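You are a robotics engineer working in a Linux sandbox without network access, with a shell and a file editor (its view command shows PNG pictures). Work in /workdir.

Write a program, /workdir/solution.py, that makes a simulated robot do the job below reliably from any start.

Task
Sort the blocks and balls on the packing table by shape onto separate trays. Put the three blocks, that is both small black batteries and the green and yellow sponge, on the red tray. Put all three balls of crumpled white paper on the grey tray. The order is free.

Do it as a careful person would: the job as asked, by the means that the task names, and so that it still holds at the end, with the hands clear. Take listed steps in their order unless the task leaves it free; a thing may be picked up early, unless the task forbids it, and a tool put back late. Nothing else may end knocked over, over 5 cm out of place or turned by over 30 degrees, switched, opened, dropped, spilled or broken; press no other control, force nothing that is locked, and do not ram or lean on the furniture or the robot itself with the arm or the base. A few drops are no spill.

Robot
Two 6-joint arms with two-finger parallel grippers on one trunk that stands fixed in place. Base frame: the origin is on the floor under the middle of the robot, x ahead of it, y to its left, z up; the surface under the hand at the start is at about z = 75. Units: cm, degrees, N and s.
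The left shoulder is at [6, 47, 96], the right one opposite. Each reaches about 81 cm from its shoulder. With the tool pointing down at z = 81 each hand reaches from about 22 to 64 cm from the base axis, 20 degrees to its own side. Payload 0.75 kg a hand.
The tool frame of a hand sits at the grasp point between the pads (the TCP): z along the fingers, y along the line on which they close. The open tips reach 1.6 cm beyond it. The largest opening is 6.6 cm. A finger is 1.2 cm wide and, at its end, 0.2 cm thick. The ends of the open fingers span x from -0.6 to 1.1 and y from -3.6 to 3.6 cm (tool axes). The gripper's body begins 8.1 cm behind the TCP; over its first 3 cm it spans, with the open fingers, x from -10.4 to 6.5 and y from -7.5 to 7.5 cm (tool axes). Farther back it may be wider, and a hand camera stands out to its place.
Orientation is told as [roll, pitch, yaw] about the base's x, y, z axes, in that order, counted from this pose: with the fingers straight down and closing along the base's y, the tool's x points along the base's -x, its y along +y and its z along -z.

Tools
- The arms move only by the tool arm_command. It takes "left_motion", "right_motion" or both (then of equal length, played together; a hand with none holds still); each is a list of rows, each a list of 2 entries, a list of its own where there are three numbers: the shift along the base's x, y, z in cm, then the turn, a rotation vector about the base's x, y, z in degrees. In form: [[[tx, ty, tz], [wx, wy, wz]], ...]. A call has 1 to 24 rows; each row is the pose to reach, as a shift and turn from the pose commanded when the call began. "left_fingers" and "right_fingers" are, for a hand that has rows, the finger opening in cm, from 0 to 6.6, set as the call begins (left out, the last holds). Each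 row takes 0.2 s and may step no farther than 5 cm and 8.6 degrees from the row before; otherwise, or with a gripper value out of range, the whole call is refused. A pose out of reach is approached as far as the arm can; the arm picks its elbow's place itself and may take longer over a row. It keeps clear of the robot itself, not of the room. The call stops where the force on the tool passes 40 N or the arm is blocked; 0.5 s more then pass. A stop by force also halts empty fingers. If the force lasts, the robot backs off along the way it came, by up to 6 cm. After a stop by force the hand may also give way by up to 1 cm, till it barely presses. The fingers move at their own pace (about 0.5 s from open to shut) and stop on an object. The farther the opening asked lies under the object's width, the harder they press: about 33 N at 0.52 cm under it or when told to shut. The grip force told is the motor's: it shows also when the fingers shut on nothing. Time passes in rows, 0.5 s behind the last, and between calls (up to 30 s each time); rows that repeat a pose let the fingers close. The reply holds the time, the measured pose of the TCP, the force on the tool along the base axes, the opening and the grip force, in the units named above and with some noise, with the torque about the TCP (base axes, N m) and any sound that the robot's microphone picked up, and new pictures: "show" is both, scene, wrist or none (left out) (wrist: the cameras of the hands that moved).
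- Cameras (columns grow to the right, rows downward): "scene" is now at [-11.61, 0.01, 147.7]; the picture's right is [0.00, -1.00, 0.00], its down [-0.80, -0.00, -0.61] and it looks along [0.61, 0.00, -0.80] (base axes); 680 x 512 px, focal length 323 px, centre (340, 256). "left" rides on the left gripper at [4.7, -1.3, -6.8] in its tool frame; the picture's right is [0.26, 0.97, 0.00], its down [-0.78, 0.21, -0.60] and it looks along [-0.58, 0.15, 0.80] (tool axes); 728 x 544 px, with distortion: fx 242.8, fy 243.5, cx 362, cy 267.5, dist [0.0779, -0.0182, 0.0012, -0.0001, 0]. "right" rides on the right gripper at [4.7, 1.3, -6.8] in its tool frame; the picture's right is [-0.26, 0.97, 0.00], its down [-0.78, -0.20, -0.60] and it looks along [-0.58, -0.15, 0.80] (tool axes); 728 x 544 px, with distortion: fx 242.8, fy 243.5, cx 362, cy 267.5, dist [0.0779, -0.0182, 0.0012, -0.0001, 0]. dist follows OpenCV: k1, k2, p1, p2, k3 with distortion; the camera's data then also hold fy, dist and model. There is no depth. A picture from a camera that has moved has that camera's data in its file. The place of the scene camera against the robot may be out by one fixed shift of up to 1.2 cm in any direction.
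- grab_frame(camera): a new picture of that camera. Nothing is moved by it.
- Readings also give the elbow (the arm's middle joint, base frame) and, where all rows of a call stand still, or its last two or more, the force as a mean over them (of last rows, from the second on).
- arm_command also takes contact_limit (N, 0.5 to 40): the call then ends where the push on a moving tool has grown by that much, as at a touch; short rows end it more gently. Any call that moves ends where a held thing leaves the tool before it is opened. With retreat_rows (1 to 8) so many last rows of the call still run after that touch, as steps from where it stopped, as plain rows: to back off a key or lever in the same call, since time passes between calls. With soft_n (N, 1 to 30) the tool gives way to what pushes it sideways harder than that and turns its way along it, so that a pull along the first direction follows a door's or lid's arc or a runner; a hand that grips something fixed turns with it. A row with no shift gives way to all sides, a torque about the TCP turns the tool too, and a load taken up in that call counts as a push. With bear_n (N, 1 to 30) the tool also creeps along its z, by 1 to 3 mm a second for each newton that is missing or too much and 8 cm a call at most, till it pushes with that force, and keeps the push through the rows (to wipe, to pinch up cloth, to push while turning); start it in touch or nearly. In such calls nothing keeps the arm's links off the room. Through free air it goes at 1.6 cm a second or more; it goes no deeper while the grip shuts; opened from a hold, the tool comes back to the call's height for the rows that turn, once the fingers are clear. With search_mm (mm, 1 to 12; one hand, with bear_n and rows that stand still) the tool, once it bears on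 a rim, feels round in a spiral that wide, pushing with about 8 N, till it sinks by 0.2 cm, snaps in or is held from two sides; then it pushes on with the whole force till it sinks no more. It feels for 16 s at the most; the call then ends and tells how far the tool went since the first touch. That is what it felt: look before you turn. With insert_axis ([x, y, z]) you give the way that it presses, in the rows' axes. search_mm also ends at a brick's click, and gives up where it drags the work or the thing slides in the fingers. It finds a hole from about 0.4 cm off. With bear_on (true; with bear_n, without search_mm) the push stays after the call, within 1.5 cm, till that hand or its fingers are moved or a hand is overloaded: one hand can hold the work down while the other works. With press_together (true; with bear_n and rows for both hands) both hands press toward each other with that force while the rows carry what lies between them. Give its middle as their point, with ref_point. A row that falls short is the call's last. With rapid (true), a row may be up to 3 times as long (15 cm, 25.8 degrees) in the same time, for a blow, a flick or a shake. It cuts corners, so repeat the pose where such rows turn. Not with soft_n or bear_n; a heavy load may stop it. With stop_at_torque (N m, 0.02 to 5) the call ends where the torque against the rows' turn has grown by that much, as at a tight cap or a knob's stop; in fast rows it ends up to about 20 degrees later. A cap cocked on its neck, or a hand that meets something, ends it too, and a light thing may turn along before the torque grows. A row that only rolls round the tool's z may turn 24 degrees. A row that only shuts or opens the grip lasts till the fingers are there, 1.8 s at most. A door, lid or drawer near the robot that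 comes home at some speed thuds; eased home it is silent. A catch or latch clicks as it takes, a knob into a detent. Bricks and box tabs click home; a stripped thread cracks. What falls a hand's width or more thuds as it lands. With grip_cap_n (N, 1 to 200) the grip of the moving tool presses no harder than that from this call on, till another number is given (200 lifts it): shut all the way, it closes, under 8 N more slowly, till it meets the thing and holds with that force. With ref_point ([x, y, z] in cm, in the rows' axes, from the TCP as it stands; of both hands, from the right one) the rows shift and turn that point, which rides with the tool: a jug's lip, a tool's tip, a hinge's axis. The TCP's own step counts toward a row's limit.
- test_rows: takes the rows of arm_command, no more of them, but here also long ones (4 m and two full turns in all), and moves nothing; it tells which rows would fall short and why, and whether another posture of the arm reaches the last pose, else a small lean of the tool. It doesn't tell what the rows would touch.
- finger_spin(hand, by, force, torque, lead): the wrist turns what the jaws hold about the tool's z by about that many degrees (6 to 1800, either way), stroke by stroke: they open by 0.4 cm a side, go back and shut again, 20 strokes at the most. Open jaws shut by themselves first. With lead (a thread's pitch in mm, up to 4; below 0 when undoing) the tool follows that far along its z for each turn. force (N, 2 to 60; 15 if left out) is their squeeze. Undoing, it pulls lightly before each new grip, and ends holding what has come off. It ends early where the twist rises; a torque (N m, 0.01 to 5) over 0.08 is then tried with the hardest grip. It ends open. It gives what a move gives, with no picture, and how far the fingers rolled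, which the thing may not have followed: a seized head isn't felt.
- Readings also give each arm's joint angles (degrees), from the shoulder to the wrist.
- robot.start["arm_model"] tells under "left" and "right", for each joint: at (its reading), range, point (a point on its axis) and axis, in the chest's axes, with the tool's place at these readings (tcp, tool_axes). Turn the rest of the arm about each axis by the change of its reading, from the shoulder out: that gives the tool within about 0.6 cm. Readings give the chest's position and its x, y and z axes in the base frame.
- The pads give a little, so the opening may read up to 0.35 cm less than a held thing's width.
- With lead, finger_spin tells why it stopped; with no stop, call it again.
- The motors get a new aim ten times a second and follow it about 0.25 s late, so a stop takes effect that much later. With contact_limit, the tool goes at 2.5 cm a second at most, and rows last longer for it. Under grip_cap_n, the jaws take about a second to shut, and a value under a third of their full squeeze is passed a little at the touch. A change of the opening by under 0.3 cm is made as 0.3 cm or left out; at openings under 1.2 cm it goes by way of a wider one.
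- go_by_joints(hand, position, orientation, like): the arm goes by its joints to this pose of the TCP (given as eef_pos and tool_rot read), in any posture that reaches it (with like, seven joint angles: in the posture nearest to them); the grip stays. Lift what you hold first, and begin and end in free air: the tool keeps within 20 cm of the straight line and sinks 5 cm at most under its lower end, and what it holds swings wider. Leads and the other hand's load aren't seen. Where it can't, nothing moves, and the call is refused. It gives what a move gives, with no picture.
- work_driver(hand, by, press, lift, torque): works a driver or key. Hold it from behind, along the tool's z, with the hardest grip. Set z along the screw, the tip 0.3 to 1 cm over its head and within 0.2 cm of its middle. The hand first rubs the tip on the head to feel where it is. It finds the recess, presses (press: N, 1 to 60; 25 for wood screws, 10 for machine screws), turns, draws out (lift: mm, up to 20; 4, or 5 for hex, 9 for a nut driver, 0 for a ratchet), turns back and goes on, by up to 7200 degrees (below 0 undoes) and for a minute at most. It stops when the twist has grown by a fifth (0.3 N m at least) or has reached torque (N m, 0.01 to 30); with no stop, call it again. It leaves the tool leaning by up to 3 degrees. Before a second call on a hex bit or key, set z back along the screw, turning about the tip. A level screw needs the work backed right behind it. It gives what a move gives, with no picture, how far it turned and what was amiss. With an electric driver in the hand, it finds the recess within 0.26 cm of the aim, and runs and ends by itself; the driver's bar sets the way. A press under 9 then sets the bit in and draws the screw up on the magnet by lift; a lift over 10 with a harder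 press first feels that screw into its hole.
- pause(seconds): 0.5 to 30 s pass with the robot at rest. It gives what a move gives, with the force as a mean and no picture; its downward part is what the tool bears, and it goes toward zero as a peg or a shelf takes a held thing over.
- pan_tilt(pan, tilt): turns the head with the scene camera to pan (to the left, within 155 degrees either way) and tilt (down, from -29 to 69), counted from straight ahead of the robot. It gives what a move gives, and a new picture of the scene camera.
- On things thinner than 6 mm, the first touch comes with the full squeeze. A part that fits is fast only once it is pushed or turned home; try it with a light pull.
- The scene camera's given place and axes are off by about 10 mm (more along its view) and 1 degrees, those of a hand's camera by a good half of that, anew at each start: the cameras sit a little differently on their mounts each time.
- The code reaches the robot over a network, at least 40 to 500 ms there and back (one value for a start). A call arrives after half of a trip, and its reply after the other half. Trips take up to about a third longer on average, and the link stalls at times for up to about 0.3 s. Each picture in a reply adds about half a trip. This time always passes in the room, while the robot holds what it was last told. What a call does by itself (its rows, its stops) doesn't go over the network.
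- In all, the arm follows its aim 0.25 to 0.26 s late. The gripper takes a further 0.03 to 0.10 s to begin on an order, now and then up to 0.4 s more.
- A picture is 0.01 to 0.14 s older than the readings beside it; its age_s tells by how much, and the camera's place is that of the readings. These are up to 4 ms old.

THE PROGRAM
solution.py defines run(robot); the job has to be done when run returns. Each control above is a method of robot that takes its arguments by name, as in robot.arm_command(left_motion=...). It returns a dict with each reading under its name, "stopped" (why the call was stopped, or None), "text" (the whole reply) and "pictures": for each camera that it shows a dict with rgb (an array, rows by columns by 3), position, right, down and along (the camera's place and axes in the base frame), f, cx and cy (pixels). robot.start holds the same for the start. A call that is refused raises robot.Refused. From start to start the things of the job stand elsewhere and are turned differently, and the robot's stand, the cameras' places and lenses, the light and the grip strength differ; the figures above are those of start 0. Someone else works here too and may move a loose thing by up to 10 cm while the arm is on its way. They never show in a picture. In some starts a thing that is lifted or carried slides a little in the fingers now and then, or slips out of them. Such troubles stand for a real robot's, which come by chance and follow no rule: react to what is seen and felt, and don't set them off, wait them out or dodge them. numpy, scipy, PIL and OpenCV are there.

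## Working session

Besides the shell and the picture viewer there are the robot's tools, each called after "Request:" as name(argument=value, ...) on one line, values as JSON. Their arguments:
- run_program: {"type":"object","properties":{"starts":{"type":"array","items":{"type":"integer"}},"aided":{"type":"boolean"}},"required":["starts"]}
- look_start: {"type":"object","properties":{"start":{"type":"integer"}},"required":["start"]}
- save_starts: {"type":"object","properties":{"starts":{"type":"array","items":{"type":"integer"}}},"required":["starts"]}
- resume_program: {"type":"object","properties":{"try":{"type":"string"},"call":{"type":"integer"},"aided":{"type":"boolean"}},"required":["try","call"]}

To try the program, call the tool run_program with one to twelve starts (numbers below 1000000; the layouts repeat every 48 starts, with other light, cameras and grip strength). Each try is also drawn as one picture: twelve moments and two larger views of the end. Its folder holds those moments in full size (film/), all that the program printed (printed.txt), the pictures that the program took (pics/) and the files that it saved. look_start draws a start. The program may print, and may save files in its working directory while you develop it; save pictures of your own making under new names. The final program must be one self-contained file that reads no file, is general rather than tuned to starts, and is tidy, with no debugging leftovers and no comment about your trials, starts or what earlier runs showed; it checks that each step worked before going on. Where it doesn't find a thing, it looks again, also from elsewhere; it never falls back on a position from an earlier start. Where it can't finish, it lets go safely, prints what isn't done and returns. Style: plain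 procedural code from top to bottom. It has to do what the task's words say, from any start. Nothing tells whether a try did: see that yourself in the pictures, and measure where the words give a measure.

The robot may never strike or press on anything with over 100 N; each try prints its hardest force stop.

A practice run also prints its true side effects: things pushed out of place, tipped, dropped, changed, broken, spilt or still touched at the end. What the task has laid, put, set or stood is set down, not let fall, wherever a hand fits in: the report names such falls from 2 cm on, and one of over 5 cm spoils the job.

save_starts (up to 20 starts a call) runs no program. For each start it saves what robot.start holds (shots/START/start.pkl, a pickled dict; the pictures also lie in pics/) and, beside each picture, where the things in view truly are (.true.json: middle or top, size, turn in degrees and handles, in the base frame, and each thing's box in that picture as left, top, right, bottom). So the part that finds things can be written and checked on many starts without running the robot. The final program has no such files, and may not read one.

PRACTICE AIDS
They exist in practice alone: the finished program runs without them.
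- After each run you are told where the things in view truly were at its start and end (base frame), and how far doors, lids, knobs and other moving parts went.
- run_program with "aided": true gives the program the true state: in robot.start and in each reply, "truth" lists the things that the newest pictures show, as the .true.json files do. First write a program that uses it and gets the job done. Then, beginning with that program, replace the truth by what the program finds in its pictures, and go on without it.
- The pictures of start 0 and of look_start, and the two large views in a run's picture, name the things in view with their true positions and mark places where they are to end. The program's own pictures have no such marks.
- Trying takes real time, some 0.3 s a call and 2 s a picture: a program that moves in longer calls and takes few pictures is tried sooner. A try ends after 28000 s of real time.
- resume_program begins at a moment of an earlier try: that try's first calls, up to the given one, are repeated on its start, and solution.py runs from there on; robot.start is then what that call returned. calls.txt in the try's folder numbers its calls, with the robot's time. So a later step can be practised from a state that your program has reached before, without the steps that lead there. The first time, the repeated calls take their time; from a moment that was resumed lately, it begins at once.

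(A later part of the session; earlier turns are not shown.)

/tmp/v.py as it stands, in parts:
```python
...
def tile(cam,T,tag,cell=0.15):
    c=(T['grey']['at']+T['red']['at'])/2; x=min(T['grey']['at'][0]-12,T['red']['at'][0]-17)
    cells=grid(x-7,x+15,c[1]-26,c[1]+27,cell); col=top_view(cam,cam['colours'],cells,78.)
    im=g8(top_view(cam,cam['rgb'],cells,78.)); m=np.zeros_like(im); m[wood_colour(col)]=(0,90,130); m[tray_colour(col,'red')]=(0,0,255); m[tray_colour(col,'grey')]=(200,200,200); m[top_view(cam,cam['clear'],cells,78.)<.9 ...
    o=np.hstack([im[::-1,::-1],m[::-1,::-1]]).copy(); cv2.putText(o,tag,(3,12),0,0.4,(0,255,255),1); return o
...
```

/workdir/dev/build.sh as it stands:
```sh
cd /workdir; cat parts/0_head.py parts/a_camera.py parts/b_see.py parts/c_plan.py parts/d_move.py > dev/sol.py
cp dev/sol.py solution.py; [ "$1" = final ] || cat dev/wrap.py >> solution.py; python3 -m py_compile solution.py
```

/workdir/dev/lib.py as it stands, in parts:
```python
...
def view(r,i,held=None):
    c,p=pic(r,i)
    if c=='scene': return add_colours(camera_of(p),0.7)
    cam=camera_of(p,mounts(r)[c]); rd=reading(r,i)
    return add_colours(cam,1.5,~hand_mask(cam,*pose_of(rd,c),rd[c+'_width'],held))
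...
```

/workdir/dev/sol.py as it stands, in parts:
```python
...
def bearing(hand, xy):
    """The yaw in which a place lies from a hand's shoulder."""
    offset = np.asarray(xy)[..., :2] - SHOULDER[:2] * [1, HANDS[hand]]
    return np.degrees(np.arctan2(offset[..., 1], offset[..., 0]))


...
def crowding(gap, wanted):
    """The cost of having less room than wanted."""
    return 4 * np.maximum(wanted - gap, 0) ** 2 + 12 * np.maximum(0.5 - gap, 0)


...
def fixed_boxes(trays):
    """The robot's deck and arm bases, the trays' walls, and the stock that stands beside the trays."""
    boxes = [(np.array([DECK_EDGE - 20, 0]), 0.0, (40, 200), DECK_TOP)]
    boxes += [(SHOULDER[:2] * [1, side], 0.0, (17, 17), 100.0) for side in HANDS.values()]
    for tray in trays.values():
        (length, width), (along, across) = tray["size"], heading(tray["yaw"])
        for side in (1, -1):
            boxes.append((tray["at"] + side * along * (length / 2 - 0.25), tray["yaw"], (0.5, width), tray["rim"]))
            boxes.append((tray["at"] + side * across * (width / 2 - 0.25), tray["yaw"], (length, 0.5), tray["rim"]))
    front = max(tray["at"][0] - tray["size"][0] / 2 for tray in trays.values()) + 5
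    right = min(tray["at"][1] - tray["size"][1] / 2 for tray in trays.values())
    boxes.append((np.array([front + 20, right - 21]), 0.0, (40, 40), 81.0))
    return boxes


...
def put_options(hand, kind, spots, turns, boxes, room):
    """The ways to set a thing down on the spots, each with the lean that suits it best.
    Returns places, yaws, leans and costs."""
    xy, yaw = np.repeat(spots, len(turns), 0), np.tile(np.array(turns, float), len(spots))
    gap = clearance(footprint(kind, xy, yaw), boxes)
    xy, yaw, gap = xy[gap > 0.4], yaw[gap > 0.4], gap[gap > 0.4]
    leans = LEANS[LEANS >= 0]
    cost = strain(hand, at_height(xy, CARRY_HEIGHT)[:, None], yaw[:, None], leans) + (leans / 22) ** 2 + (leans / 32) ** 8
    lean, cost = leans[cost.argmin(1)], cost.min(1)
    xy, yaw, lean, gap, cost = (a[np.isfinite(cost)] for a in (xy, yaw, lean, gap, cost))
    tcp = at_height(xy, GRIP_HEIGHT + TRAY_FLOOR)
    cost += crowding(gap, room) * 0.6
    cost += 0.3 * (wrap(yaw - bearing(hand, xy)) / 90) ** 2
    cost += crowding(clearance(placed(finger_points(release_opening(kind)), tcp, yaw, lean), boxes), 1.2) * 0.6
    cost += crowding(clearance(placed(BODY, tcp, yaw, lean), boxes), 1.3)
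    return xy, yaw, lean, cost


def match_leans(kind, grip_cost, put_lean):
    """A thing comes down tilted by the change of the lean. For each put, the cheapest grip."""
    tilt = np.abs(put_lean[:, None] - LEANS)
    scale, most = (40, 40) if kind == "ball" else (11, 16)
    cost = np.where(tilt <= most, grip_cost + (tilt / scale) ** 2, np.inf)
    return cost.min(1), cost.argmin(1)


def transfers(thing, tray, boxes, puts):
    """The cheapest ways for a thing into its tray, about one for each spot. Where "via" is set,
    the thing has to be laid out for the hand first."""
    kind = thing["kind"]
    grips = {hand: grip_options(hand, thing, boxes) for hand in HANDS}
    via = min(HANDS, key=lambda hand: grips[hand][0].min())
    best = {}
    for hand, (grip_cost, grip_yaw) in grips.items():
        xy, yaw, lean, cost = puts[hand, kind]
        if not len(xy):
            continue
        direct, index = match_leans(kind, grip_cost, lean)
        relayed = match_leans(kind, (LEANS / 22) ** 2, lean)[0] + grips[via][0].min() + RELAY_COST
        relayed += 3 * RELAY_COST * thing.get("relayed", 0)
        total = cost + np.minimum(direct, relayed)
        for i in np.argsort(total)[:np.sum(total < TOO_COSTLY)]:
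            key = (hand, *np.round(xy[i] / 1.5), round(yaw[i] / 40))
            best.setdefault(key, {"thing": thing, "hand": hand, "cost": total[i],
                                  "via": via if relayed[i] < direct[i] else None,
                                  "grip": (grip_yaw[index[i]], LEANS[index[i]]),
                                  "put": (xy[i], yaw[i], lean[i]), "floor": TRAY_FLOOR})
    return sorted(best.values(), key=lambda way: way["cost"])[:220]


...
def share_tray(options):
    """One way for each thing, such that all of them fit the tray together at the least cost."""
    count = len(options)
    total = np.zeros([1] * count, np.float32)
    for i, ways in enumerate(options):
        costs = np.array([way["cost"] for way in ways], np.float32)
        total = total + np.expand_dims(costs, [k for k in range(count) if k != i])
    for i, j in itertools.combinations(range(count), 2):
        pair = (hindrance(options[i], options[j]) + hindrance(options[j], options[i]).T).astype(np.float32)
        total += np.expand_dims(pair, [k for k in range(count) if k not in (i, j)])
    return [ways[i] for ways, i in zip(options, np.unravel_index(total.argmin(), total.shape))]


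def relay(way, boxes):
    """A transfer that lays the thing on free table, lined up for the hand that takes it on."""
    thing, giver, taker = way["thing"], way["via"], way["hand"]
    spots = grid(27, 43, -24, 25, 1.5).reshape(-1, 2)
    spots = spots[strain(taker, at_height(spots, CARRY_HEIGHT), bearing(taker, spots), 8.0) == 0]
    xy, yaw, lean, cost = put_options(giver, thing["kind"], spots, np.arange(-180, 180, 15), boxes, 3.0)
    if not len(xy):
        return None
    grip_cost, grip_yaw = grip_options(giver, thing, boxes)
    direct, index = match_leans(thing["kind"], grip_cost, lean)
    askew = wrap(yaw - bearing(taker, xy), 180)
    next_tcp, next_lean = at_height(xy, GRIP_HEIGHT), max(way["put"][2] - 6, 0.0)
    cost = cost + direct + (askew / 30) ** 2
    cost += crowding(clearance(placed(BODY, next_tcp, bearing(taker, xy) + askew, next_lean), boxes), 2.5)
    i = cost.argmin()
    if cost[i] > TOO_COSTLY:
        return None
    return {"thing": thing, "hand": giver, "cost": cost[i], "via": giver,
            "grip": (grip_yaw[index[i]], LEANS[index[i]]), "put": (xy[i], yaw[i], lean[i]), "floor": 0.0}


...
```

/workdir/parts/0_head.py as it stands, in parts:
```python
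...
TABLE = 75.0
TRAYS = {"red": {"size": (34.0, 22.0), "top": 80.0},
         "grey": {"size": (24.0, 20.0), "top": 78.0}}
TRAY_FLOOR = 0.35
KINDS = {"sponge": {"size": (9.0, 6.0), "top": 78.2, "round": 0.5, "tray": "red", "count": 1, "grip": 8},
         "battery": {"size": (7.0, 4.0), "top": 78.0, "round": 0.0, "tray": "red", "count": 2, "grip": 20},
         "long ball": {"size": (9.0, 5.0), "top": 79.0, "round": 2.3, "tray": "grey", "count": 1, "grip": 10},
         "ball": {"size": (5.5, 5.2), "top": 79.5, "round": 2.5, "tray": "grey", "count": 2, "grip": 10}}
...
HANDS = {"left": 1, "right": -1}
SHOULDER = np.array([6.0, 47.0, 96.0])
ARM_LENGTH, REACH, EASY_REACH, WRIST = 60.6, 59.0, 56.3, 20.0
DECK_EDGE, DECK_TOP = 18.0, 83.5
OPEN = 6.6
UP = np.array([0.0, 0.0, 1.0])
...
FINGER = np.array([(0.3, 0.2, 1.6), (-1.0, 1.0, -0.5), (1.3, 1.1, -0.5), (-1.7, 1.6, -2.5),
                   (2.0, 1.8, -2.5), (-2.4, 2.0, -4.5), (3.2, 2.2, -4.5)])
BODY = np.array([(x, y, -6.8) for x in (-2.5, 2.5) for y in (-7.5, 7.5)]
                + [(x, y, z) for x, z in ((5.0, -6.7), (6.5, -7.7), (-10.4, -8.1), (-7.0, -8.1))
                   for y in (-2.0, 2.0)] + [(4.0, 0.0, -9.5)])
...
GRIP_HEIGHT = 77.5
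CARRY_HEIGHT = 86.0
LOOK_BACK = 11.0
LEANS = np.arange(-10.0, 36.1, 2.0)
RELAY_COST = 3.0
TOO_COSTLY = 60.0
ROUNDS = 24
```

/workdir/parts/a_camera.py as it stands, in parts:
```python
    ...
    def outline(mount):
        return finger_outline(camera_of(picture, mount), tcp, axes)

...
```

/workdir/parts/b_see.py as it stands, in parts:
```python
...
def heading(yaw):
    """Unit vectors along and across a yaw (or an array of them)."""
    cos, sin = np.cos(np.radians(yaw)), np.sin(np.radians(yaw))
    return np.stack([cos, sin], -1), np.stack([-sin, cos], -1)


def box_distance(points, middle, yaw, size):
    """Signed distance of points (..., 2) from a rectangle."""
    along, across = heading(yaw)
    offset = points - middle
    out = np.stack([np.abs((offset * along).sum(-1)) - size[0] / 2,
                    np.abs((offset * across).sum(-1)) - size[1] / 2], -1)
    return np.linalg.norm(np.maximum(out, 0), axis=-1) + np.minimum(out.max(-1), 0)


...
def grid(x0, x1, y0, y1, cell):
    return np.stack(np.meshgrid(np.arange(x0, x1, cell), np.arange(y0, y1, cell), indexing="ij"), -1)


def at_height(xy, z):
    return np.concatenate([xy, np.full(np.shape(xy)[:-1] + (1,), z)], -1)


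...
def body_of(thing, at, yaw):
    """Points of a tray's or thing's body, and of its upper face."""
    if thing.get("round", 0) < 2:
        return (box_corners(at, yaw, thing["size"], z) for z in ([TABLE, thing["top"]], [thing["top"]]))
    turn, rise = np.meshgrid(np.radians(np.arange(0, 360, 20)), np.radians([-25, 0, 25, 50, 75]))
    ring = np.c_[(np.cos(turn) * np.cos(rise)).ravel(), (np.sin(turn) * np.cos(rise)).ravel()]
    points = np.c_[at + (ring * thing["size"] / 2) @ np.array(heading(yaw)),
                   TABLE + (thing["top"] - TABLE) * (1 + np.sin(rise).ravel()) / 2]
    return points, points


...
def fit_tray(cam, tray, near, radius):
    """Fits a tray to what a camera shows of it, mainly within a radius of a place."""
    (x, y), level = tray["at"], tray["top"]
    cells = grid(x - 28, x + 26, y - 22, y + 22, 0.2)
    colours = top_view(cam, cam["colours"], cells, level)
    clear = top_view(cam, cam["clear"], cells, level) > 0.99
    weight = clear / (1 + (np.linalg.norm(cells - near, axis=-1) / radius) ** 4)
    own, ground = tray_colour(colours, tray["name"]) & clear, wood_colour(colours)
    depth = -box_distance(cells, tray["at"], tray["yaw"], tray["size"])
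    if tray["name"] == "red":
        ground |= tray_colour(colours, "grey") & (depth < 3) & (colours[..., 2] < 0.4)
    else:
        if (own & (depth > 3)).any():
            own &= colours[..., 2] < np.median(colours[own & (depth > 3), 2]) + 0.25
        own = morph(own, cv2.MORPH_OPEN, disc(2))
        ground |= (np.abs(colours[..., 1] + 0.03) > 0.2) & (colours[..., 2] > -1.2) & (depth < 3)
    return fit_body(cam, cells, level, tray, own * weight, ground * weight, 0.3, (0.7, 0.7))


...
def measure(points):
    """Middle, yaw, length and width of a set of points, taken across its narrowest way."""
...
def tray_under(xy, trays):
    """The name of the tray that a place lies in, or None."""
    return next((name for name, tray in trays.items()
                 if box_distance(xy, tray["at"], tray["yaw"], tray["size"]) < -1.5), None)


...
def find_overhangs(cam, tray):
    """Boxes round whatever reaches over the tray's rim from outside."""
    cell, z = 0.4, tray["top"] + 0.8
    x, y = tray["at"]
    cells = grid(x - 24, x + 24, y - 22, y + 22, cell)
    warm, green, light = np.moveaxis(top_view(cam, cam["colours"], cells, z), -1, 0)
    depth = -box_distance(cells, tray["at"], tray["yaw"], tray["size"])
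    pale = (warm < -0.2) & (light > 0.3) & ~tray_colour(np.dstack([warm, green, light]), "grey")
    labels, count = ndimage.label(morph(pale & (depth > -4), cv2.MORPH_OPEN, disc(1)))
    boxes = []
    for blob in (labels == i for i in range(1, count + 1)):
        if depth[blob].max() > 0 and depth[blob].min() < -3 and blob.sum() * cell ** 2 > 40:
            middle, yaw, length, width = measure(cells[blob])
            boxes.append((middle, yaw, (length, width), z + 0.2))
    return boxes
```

View /tmp/a.png

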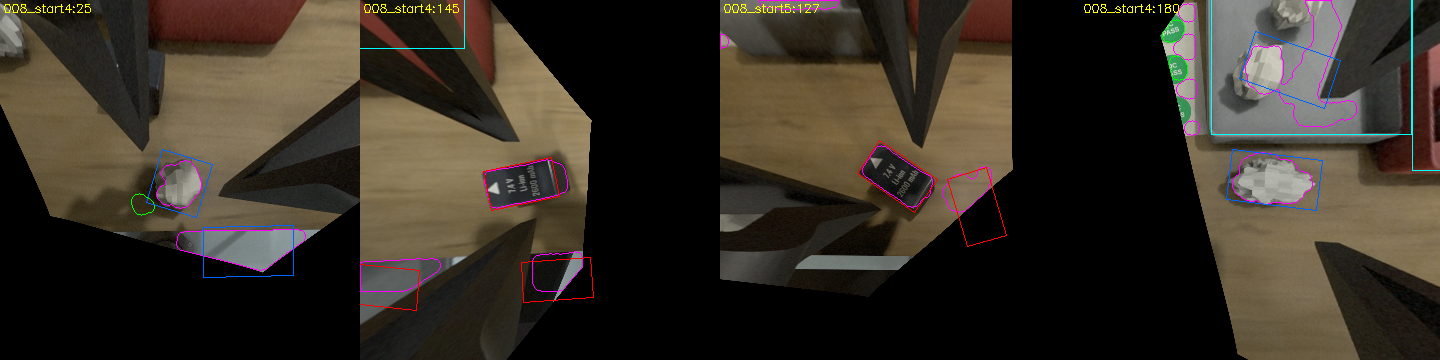

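```bash
cd /workdir; python3 - <<'EOF'
s=open('parts/b_see.py').read()
s=s.replace("boxes.append((middle, yaw, (length, width), z + 0.2))","boxes.append(make_box(middle, yaw, (length, width), z + 0.2))")
s=s.replace('''def box_distance(points, middle, yaw, size):
    """Signed distance of points (..., 2) from a rectangle."""
    along, across = heading(yaw)
    offset = points - middle
    out = np.stack([np.abs((offset * along).sum(-1)) - size[0] / 2,
                    np.abs((offset * across).sum(-1)) - size[1] / 2], -1)
    return np.linalg.norm(np.maximum(out, 0), axis=-1) + np.minimum(out.max(-1), 0)
''','''def make_box(at, yaw, size, top):
    """Trays, things and obstacles are all boxes that stand on the table."""
    return {"at": np.array(at, float), "yaw": yaw, "size": size, "top": top, "round": 0.0}


def box_distance(points, box):
    """Signed distance of points (..., 2) from a box's outline."""
    offset = points - box["at"]
    along, across = (np.abs(offset[..., 0] * axis[..., 0] + offset[..., 1] * axis[..., 1]) - size / 2 + box["round"]
                     for axis, size in zip(heading(box["yaw"]), box["size"]))
    outside = np.hypot(np.maximum(along, 0), np.maximum(across, 0))
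    return outside + np.minimum(np.maximum(along, across), 0) - box["round"]
''')
s=s.replace('box_distance(cells, tray["at"], tray["yaw"], tray["size"])','box_distance(cells, tray)')
s=s.replace('''    return next((name for name, tray in trays.items()
                 if box_distance(xy, tray["at"], tray["yaw"], tray["size"]) < -1.5), None)''','''    return next((name for name, tray in trays.items() if box_distance(xy, tray) < -1.5), None)''')
s=s.replace('if thing.get("round", 0) < 2:','if thing["round"] < 2:')
open('parts/b_see.py','w').write(s)
s=open('parts/0_head.py').read()
s=s.replace('"top": 80.0}','"top": 80.0, "round": 0.0}').replace('"top": 78.0}}','"top": 78.0, "round": 0.0}}')
s=s.replace("RELAY_COST = 3.0\n","SPONGE_ROLL, SPONGE_ROOM, SPONGE_PUSH = 22.0, 1.2, 0.55\nRELAY_COST = 3.0\n")
open('parts/0_head.py','w').write(s)
EOF
cat > parts/c_plan.py <<'EOF'

# ---------------------------------------------------------------- planning
# The tool's turn is [yaw, lean, roll]. Leaning, the fingers point out along the yaw;
# rolling, the left finger rises. All functions here also take arrays of poses.

def wrap(angle, period=360.0):
    return (angle + period / 2) % period - period / 2


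def make_turn(yaw, lean, roll=0.0):
    return np.stack(np.broadcast_arrays(yaw, lean, roll), -1).astype(float)


def tool_axes(turn):
    """The tool's axes as the columns of a matrix."""
    along, across = (at_height(axis, 0.0) for axis in heading(turn[..., 0]))
    lean, roll = np.radians(turn[..., 1:2]), np.radians(turn[..., 2:3])
    across, up = np.cos(roll) * across + np.sin(roll) * UP, np.cos(roll) * UP - np.sin(roll) * across
    fingers = np.sin(lean) * along - np.cos(lean) * up
    return np.stack([np.cross(across, fingers), across, fingers], -1)


def backed_off(tcp, turn, distance):
    return tcp - distance * tool_axes(turn)[..., 2]


def bearing(hand, xy):
    """The yaw in which a place lies from a hand's shoulder."""
    offset = np.asarray(xy)[..., :2] - SHOULDER[:2] * [1, HANDS[hand]]
    return np.degrees(np.arctan2(offset[..., 1], offset[..., 0]))


def strain(hand, tcp, turn):
    """The cost of a pose to the arm, infinite near its joints' limits. A stretched arm costs, as the
    friction in its elbow then reads as a force large enough to stop it."""
    fingers = tool_axes(turn)[..., 2]
    wrist = tcp - WRIST * fingers
    offset = wrist - SHOULDER * [1, HANDS[hand], 1]
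    span = np.linalg.norm(offset, axis=-1)
    slope = (np.arcsin(offset[..., 2] / span) - np.arccos(np.minimum(span / ARM_LENGTH, 1)))[..., None]
    forearm = np.cos(slope) * at_height(heading(bearing(hand, wrist))[0], 0.0) + np.sin(slope) * UP
    bend = np.degrees(np.arccos(np.clip((forearm * fingers).sum(-1), -1, 1)))
    twist = wrap(turn[..., 0] - bearing(hand, wrist))
    fits = (span < REACH) & (span > 16) & (bend > 18) & (bend < 118) & (np.abs(twist) < 150)
    return np.where(fits, (np.maximum(span - EASY_REACH, 0) / 1.5) ** 2, np.inf)


def clearance(points, boxes):
    """The least distance of a set of points (..., n, 3) from the boxes."""
    least = 10.0
    for box in boxes:
        aside, above = box_distance(points[..., :2], box), points[..., 2] - box["top"]
        gap = np.hypot(np.maximum(aside, 0), np.maximum(above, 0)) + np.minimum(np.maximum(aside, above), 0)
        least = np.minimum(least, gap.min(-1))
    return least


def gap_between(first, second):
    """The gap between two boxes on the table, below zero where they overlap."""
    offset = second["at"] - first["at"]
    direct = offset / (np.linalg.norm(offset, axis=-1, keepdims=True) + 1e-9)

    def extent(box, way):
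        return box["round"] + sum(np.abs((way * axis).sum(-1)) * (size / 2 - box["round"])
                                  for axis, size in zip(heading(box["yaw"]), box["size"]))

    return np.max([np.abs((offset * way).sum(-1)) - extent(first, way) - extent(second, way)
                   for way in (direct, *heading(first["yaw"]), *heading(second["yaw"]))], 0)


def crowding(gap, wanted):
    """The cost of having less room than wanted."""
    return 4 * np.maximum(wanted - gap, 0) ** 2 + 12 * np.maximum(0.5 - gap, 0)


def finger_points(opening):
    return np.vstack([(FINGER + [0, opening / 2, 0]) * [1, side, 1] for side in (1, -1)])


def placed(points, tcp, turn):
    return tcp[..., None, :] + points @ np.swapaxes(tool_axes(turn), -1, -2)


def narrow_opening(kind):
    return min(OPEN, KINDS[kind]["size"][1] + 1.5)


def fixed_boxes(trays):
    """The robot's deck and arm bases, the trays' walls, and the stock that stands beside the trays."""
    boxes = [make_box([DECK_EDGE - 20, 0], 0.0, (40, 200), DECK_TOP)]
    boxes += [make_box(SHOULDER[:2] * [1, side], 0.0, (17, 17), 100.0) for side in HANDS.values()]
    for tray in trays.values():
        (length, width), (along, across) = tray["size"], heading(tray["yaw"])
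        for side in (1, -1):
            boxes.append(make_box(tray["at"] + side * along * (length / 2 - 0.2), tray["yaw"], (0.4, width), tray["top"]))
            boxes.append(make_box(tray["at"] + side * across * (width / 2 - 0.2), tray["yaw"], (length, 0.4), tray["top"]))
    front, right = trays["red"]["at"] - np.divide(trays["red"]["size"], 2)
    return boxes + [make_box([front + 25, right - 21], 0.0, (40, 40), 81.0)]


def grip_path(kind, xy, turn):
    """The poses that lead the open fingers round a thing; the first is reached along the fingers.
    The sponge barely fits between them. So one finger goes down well beside it and nudges it
    sideways, and the other then swings down past its far edge."""
    roll = turn[..., 2:]
    tcp = backed_off(at_height(xy, GRIP_HEIGHT - 0.6), turn, 0.6 + np.abs(roll) / 32)
    if kind != "sponge":
        return [(tcp, turn)]
    side = np.sign(roll)
    rolled = np.concatenate([turn[..., :2], side * SPONGE_ROLL], -1)
    inward = side * at_height(heading(turn[..., 0])[1], 0.0)
    edge = at_height(xy, GRIP_HEIGHT - 1.3) - inward * KINDS[kind]["size"][1] / 2

    def pose(shift, turn):
        axes = tool_axes(turn)
        return edge + shift * inward + side * OPEN / 2 * axes[..., 1] - (1.6 - 0.3 * np.abs(turn[..., 2:]) / SPONGE_ROLL) * axes[..., 2], turn

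    return [pose(-SPONGE_ROOM, rolled), pose(SPONGE_PUSH, rolled), pose(2 * SPONGE_PUSH, turn)]


def grip_options(hand, thing, boxes, troubles):
    """For each lean, the best turn to grip a thing with and its cost. A roll lifts a finger
    clear of what stands beside the thing. A way that failed there before costs more."""
    kind = thing["kind"]
    yaws = thing["yaw"] + np.arange(0, 360, 15 if kind == "ball" else 180)
    rolls = (-10, -1, 1, 10) if kind == "sponge" else (-20, -10, 0, 10, 20)
    turn = make_turn(*np.meshgrid(yaws, LEANS, rolls)).reshape(len(LEANS), -1, 3)
    yaw, lean, roll = np.moveaxis(turn, -1, 0)
    cost = (lean / 22) ** 2 + (roll / 11) ** 2 + 0.6 * (wrap(yaw - bearing(hand, thing["at"])) / 120) ** 2
    cost += 0.15 * np.sin(np.radians(yaw - thing["yaw"])) ** 2
    for trouble in troubles:
        if trouble["hand"] == hand and np.linalg.norm(trouble["at"] - thing["at"]) < 4:
            cost += 4 * np.exp(-((wrap(turn - trouble["turn"]) / [40, 20, 10]) ** 2).sum(-1))
    path = grip_path(kind, thing["at"], turn)
    path.append((backed_off(*path[0], LOOK_BACK), path[0][1]))
    fingers = finger_points(narrow_opening(kind))
    cost += crowding(np.min([clearance(placed(fingers, *pose), boxes) for pose in path], 0), 1.1)
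    cost += crowding(np.min([clearance(placed(BODY, *pose), boxes) for pose in path], 0), 1.5)
    cost += np.max([strain(hand, *pose) for pose in path + [(at_height(thing["at"], CARRY_HEIGHT), turn)]], 0)
    return cost.min(1), turn[np.arange(len(LEANS)), cost.argmin(1)]


def put_options(hand, kind, spots, yaws, boxes, room):
    """The ways to set a thing down on the spots, each with the lean that suits it best.
    Returns places, turns and costs."""
    xy, yaw = np.repeat(spots, len(yaws), 0), np.tile(np.array(yaws, float), len(spots))
    gap = np.min([gap_between({**KINDS[kind], "at": xy, "yaw": yaw}, box) for box in boxes], 0)
    xy, yaw, gap = xy[gap > 0.4], yaw[gap > 0.4], gap[gap > 0.4]
    leans = LEANS[LEANS >= 0]
    cost = strain(hand, at_height(xy, CARRY_HEIGHT)[:, None], make_turn(yaw[:, None], leans))
    cost += (leans / 22) ** 2 + (leans / 32) ** 8
    turn, cost = make_turn(yaw, leans[cost.argmin(1)]), cost.min(1)
    xy, turn, gap, cost = (a[np.isfinite(cost)] for a in (xy, turn, gap, cost))
    tcp = at_height(xy, GRIP_HEIGHT + TRAY_FLOOR)
    cost += 0.6 * crowding(gap, room) + 0.3 * (wrap(turn[:, 0] - bearing(hand, xy)) / 90) ** 2
    cost += 0.6 * crowding(clearance(placed(finger_points(narrow_opening(kind)), tcp, turn), boxes), 1.2)
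    cost += crowding(clearance(placed(BODY, tcp, turn), boxes), 1.3)
    return xy, turn, cost


def match_leans(kind, grip_cost, put_lean):
    """A thing comes down tilted by the change of the lean. For each put, the cheapest grip."""
    tilt = np.abs(put_lean[:, None] - LEANS)
    scale, most = (40, 40) if kind == "ball" else (11, 16)
    cost = np.where(tilt <= most, grip_cost + (tilt / scale) ** 2, np.inf)
    return cost.min(1), cost.argmin(1)


def transfers(thing, boxes, puts, troubles):
    """The cheapest ways for a thing into its tray, about one for each spot. Where "via" is set,
    that hand has to lay the thing out first."""
    kind = thing["kind"]
    grips = {hand: grip_options(hand, thing, boxes, troubles) for hand in HANDS}
    via = min(HANDS, key=lambda hand: grips[hand][0].min())
    best = {}
    for hand, (grip_cost, grip_turn) in grips.items():
        xy, turn, cost = puts[hand, kind]
        direct, index = match_leans(kind, grip_cost, turn[:, 1])
        relayed = match_leans(kind, (LEANS / 22) ** 2, turn[:, 1])[0] + grips[via][0].min()
        relayed += RELAY_COST * (1 + 3 * thing.get("relayed", 0))
        total = cost + np.minimum(direct, relayed)
        for i in np.argsort(total)[:np.sum(total < TOO_COSTLY)]:
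            best.setdefault((hand, *np.round(xy[i] / 1.4), round(turn[i, 0] / 30)),
                            {"thing": thing, "hand": hand, "cost": total[i], "floor": TRAY_FLOOR,
                             "via": via if relayed[i] < direct[i] else None,
                             "grip": grip_turn[index[i]], "put": (xy[i], turn[i])})
    return sorted(best.values(), key=lambda way: way["cost"])[:260]


def hindrance(first, second):
    """For each pair of ways, the cost of how near the first's thing and fingers come to the second's thing."""
    (xy, turn), (other_xy, other_turn) = (map(np.array, zip(*(way["put"] for way in ways))) for ways in (first, second))
    kind, other = first[0]["thing"]["kind"], second[0]["thing"]
    gap = gap_between({**KINDS[kind], "at": xy[:, None], "yaw": turn[:, :1]}, {**other, "at": other_xy, "yaw": other_turn[:, 0]})
    fingers = placed(finger_points(narrow_opening(kind)), at_height(xy, GRIP_HEIGHT), turn)
    room = clearance(fingers[:, None], [{**other, "at": other_xy[:, None], "yaw": other_turn[:, :1]}])
    return 0.3 * crowding(gap, 2.0) + 0.3 * crowding(room, 1.2) + TOO_COSTLY * (gap < 0.4)


def share_tray(options):
    """One way for each thing, such that all of them fit the tray together at the least cost."""
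    count = len(options)
    total = np.zeros([1] * count, np.float32)
    for i, ways in enumerate(options):
        costs = np.array([way["cost"] for way in ways], np.float32)
        total = total + np.expand_dims(costs, [k for k in range(count) if k != i])
    for i, j in itertools.combinations(range(count), 2):
        pair = (hindrance(options[i], options[j]) + hindrance(options[j], options[i]).T).astype(np.float32)
        total += np.expand_dims(pair, [k for k in range(count) if k not in (i, j)])
    return [ways[i] for ways, i in zip(options, np.unravel_index(total.argmin(), total.shape))]


def relay(way, boxes, troubles):
    """A transfer that lays the thing on free table, lined up for the hand that takes it on."""
    thing, giver, taker = way["thing"], way["via"], way["hand"]
    spots = grid(28, 43, -24, 25, 1.5).reshape(-1, 2)
    spots = spots[strain(taker, at_height(spots, CARRY_HEIGHT), make_turn(bearing(taker, spots), 8.0)) == 0]
    xy, turn, cost = put_options(giver, thing["kind"], spots, np.arange(-180, 180, 15), boxes, 3.5)
    grip_cost, grip_turn = grip_options(giver, thing, boxes, troubles)
    direct, index = match_leans(thing["kind"], grip_cost, turn[:, 1])
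    askew = wrap(turn[:, 0] - bearing(taker, xy), 180)
    next_turn = make_turn(bearing(taker, xy) + askew, max(way["put"][1][1] - 6, 0.0))
    cost += direct + (askew / 30) ** 2
    cost += crowding(clearance(placed(BODY, at_height(xy, GRIP_HEIGHT), next_turn), boxes), 2.5)
    if not (cost < TOO_COSTLY).any():
        return None
    i = cost.argmin()
    return {"thing": thing, "hand": giver, "cost": cost[i], "floor": 0.0, "via": giver,
            "grip": grip_turn[index[i]], "put": (xy[i], turn[i])}


def obstacles(view, thing):
    return view["fixed"] + [other for other in view["todo"] + view["done"] if other is not thing]


def plan(view, troubles):
    """The next transfer, or None. Things that gave trouble come last."""
    chosen = []
    for name, tray in view["trays"].items():
        things = [thing for thing in view["todo"] if thing["tray"] == name][:3]
        length, width = tray["size"]
        local = grid(-length / 2 + 3, 6, -width / 2 + 3, width / 2 - 2.9, 0.7).reshape(-1, 2)
        spots = tray["at"] + local @ np.array(heading(tray["yaw"]))
        boxes = view["fixed"] + view["done"] + [thing for thing in view["todo"] if tray_under(thing["at"], view["trays"])]
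        puts = {(hand, kind): put_options(hand, kind, spots, tray["yaw"] - side * np.arange(-15, 91, 15), boxes, 2.4)
                for hand, side in HANDS.items() for kind in {thing["kind"] for thing in things}}
        options = [transfers(thing, obstacles(view, thing), puts, troubles) for thing in things]
        if any(options):
            chosen += share_tray([ways for ways in options if ways])
    for way in sorted(chosen, key=lambda way: (way["thing"].get("failed", 0), way["via"] is not None, way["cost"])):
        way = relay(way, obstacles(view, way["thing"]), troubles) if way["via"] else way
        if way:
            return way
    return None
EOF
cat > dev/t4.py <<'EOF'
import sys,json,pickle,time; sys.path.insert(0,'dev')
for f in ('0_head','a_camera','b_see','c_plan'): exec(open(f'parts/{f}.py').read())
np.set_printoptions(suppress=True,linewidth=200)
def layout(s):
    T=json.load(open(f'shots/{s}/pics/000_scene.true.json'))['things']; trays={};todo=[]
    for t in T:
        n=t['name']
        if 'top' in t and 'tray' in n: trays[n[:-5]]=dict(name=n[:-5],at=np.array(t['top'][:2]),yaw=wrap(t['yaw']+90,180),**TRAYS[n[:-5]])
        k={'printer battery':'battery','sponge':'sponge','paper ball':'ball','crumpled wrapper':'long ball'}.get(n)
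        if k: todo.append(dict(kind=k,at=np.array(t['centre'][:2]),yaw=measure(np.array(t['corners'])[:,:2])[1] if k=='sponge' else t['yaw']+90*(k=='battery'),**KINDS[k]))
    g=trays['grey']['at']; trays={n:trays[n] for n in TRAYS}
    return dict(trays=trays,todo=todo,done=[],fixed=fixed_boxes(trays)+[make_box([g[0]+2.7,g[1]-37.2],0.,(17,7),81.)])
if __name__=='__main__':
  for s in map(int,sys.argv[1:]):
    V=layout(s); o=[]; t0=time.time(); n=len(V['todo']); worst=0
    for i in range(12):
        if not V['todo']: break
        w=plan(V,[])
        if not w: o.append('STUCK'); break
        th=w['thing']; gp=grip_path(th['kind'],th['at'],w['grip']); ob=obstacles(V,th)
        gc=min(clearance(placed(np.vstack([finger_points(narrow_opening(th['kind'])),BODY]),*p),ob) for p in gp)
        V['todo']=[t for t in V['todo'] if t is not th]; new={**th,'at':w['put'][0],'yaw':w['put'][1][0]}
        g=min(gap_between(new,b) for b in V['fixed']+V['done']); worst=max(worst,w['cost'])
        if w['cost']>4 or w['via'] or gc<0.8: o.append(f"{th['kind'][:3]}{w['hand'][0].upper()}{'*' if w['via'] else ''} {w['grip'][1]:.0f},{w['grip'][2]:.0f}>{w['put'][1][1]:.0f} c{w['cost']:.0f} f{gc:.1f} g{g:.1f}")
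        if w['via']: new['relayed']=th.get('relayed',0)+1; V['todo'].append(new)
        else: V['done'].append(new)
    print(s,*([f'n{n}'] if n<6 else []),' | '.join(o),f'{time.time()-t0:.0f}s',flush=True)
EOF
(python3 dev/t4.py $(seq 0 2 47) > /tmp/t4a.txt 2>&1 & python3 dev/t4.py $(seq 1 2 47) > /tmp/t4b.txt 2>&1; wait); cat /tmp/t4a.txt /tmp/t4b.txt | sort -n
```

```text
0 spoR 26,-1>32 c7 f1.4 g2.3 | batL 20,0>26 c10 f3.4 g1.8 | batR* 0,0>0 c0 f7.0 g9.5 | batL 26,0>34 c10 f3.8 g1.8 9s
1  9s
2 spoR 22,10>28 c5 f2.2 g2.1 7s
3 lonL 22,0>28 c4 f5.3 g2.5 7s
4 spoR 26,-1>32 c7 f3.9 g2.3 | batL 20,0>26 c10 f1.8 g1.8 | batL 36,10>34 c12 f6.6 g1.8 6s
5 batR 22,0>28 c6 f3.1 g1.7 | spoR 26,-1>32 c7 f7.5 g1.9 7s
6  7s
7  8s
8  9s
9 batR 30,20>24 c15 f0.1 g2.3 8s
10 spoR 20,-10>28 c8 f0.8 g2.1 | batL 20,0>26 c10 f1.9 g1.8 | batL 30,0>34 c10 f1.8 g1.8 7s
11 batL* 0,0>0 c0 f7.4 g8.0 8s
12  9s
13 batL 20,0>24 c4 f2.2 g1.7 | spoR 22,1>28 c5 f1.2 g2.1 7s
14 spoR 16,-1>12 c3 f0.5 g1.9 7s
15 lonL 20,0>26 c4 f9.4 g1.8 | spoR 28,-1>34 c11 f6.6 g1.8 7s
16 batL* 0,0>0 c0 f1.7 g8.0 8s
17 batR -10,10>0 c4 f0.5 g2.1 8s
18  8s
19 batR 24,10>28 c5 f1.4 g2.3 8s
20 spoR 22,1>28 c4 f2.9 g2.1 8s
21 batL 20,0>24 c4 f1.7 g1.7 | spoR 14,-1>28 c5 f7.8 g2.1 8s
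22 batL* 0,0>0 c0 f3.8 g8.0 8s
23  9s
24  8s
25 spoR 26,-1>32 c7 f2.4 g2.3 | batL 28,0>34 c9 f2.0 g2.1 | batL 18,0>26 c10 f3.7 g1.8 9s
26 spoR 22,-1>28 c4 f7.8 g2.1 | batL 16,-10>24 c5 f1.3 g1.7 8s
27 lonL 20,0>26 c4 f7.6 g1.8 | batR 30,-10>30 c7 f0.8 g2.1 9s
28 lonL 14,-20>26 c8 f0.8 g1.8 10s
29  9s
30 spoR 20,-1>28 c7 f4.7 g2.1 | batL 20,0>26 c9 f2.5 g1.8 | batL 28,0>34 c10 f5.1 g1.8 7s
31 spoR 28,-1>28 c5 f3.2 g2.1 8s
32  8s
33 batR 20,20>16 c5 f1.1 g2.5 8s
34 lonL 22,0>28 c4 f1.9 g2.5 9s
35 batL* 0,0>0 c0 f3.4 g8.0 7s
36  9s
37 lonL 22,0>28 c4 f3.5 g2.0 9s
38 lonL 20,0>26 c4 f1.8 g1.8 | spoR 24,1>30 c9 f6.3 g1.3 | batR 22,0>36 c12 f10.0 g2.0 5s
39 lonL 20,0>26 c4 f3.0 g1.8 | batR 26,0>30 c5 f5.3 g2.1 7s
40 batL* 6,-10>6 c1 f0.9 g5.9 7s
41  8s
42  9s
43  8s
44 lonL 20,0>26 c4 f2.3 g1.8 | balL 30,0>28 c4 f3.6 g2.3 | spoR 24,-1>30 c5 f5.8 g2.1 7s
45 spoR 26,-1>32 c5 f8.3 g2.3 | batL* 0,0>0 c0 f4.7 g8.0 8s
46 lonL 20,0>26 c4 f10.0 g1.8 | spoR 22,-1>28 c4 f5.1 g2.1 7s
47 lonL 20,0>26 c4 f10.0 g1.8 | spoR 26,1>30 c5 f0.9 g2.1 6s
```

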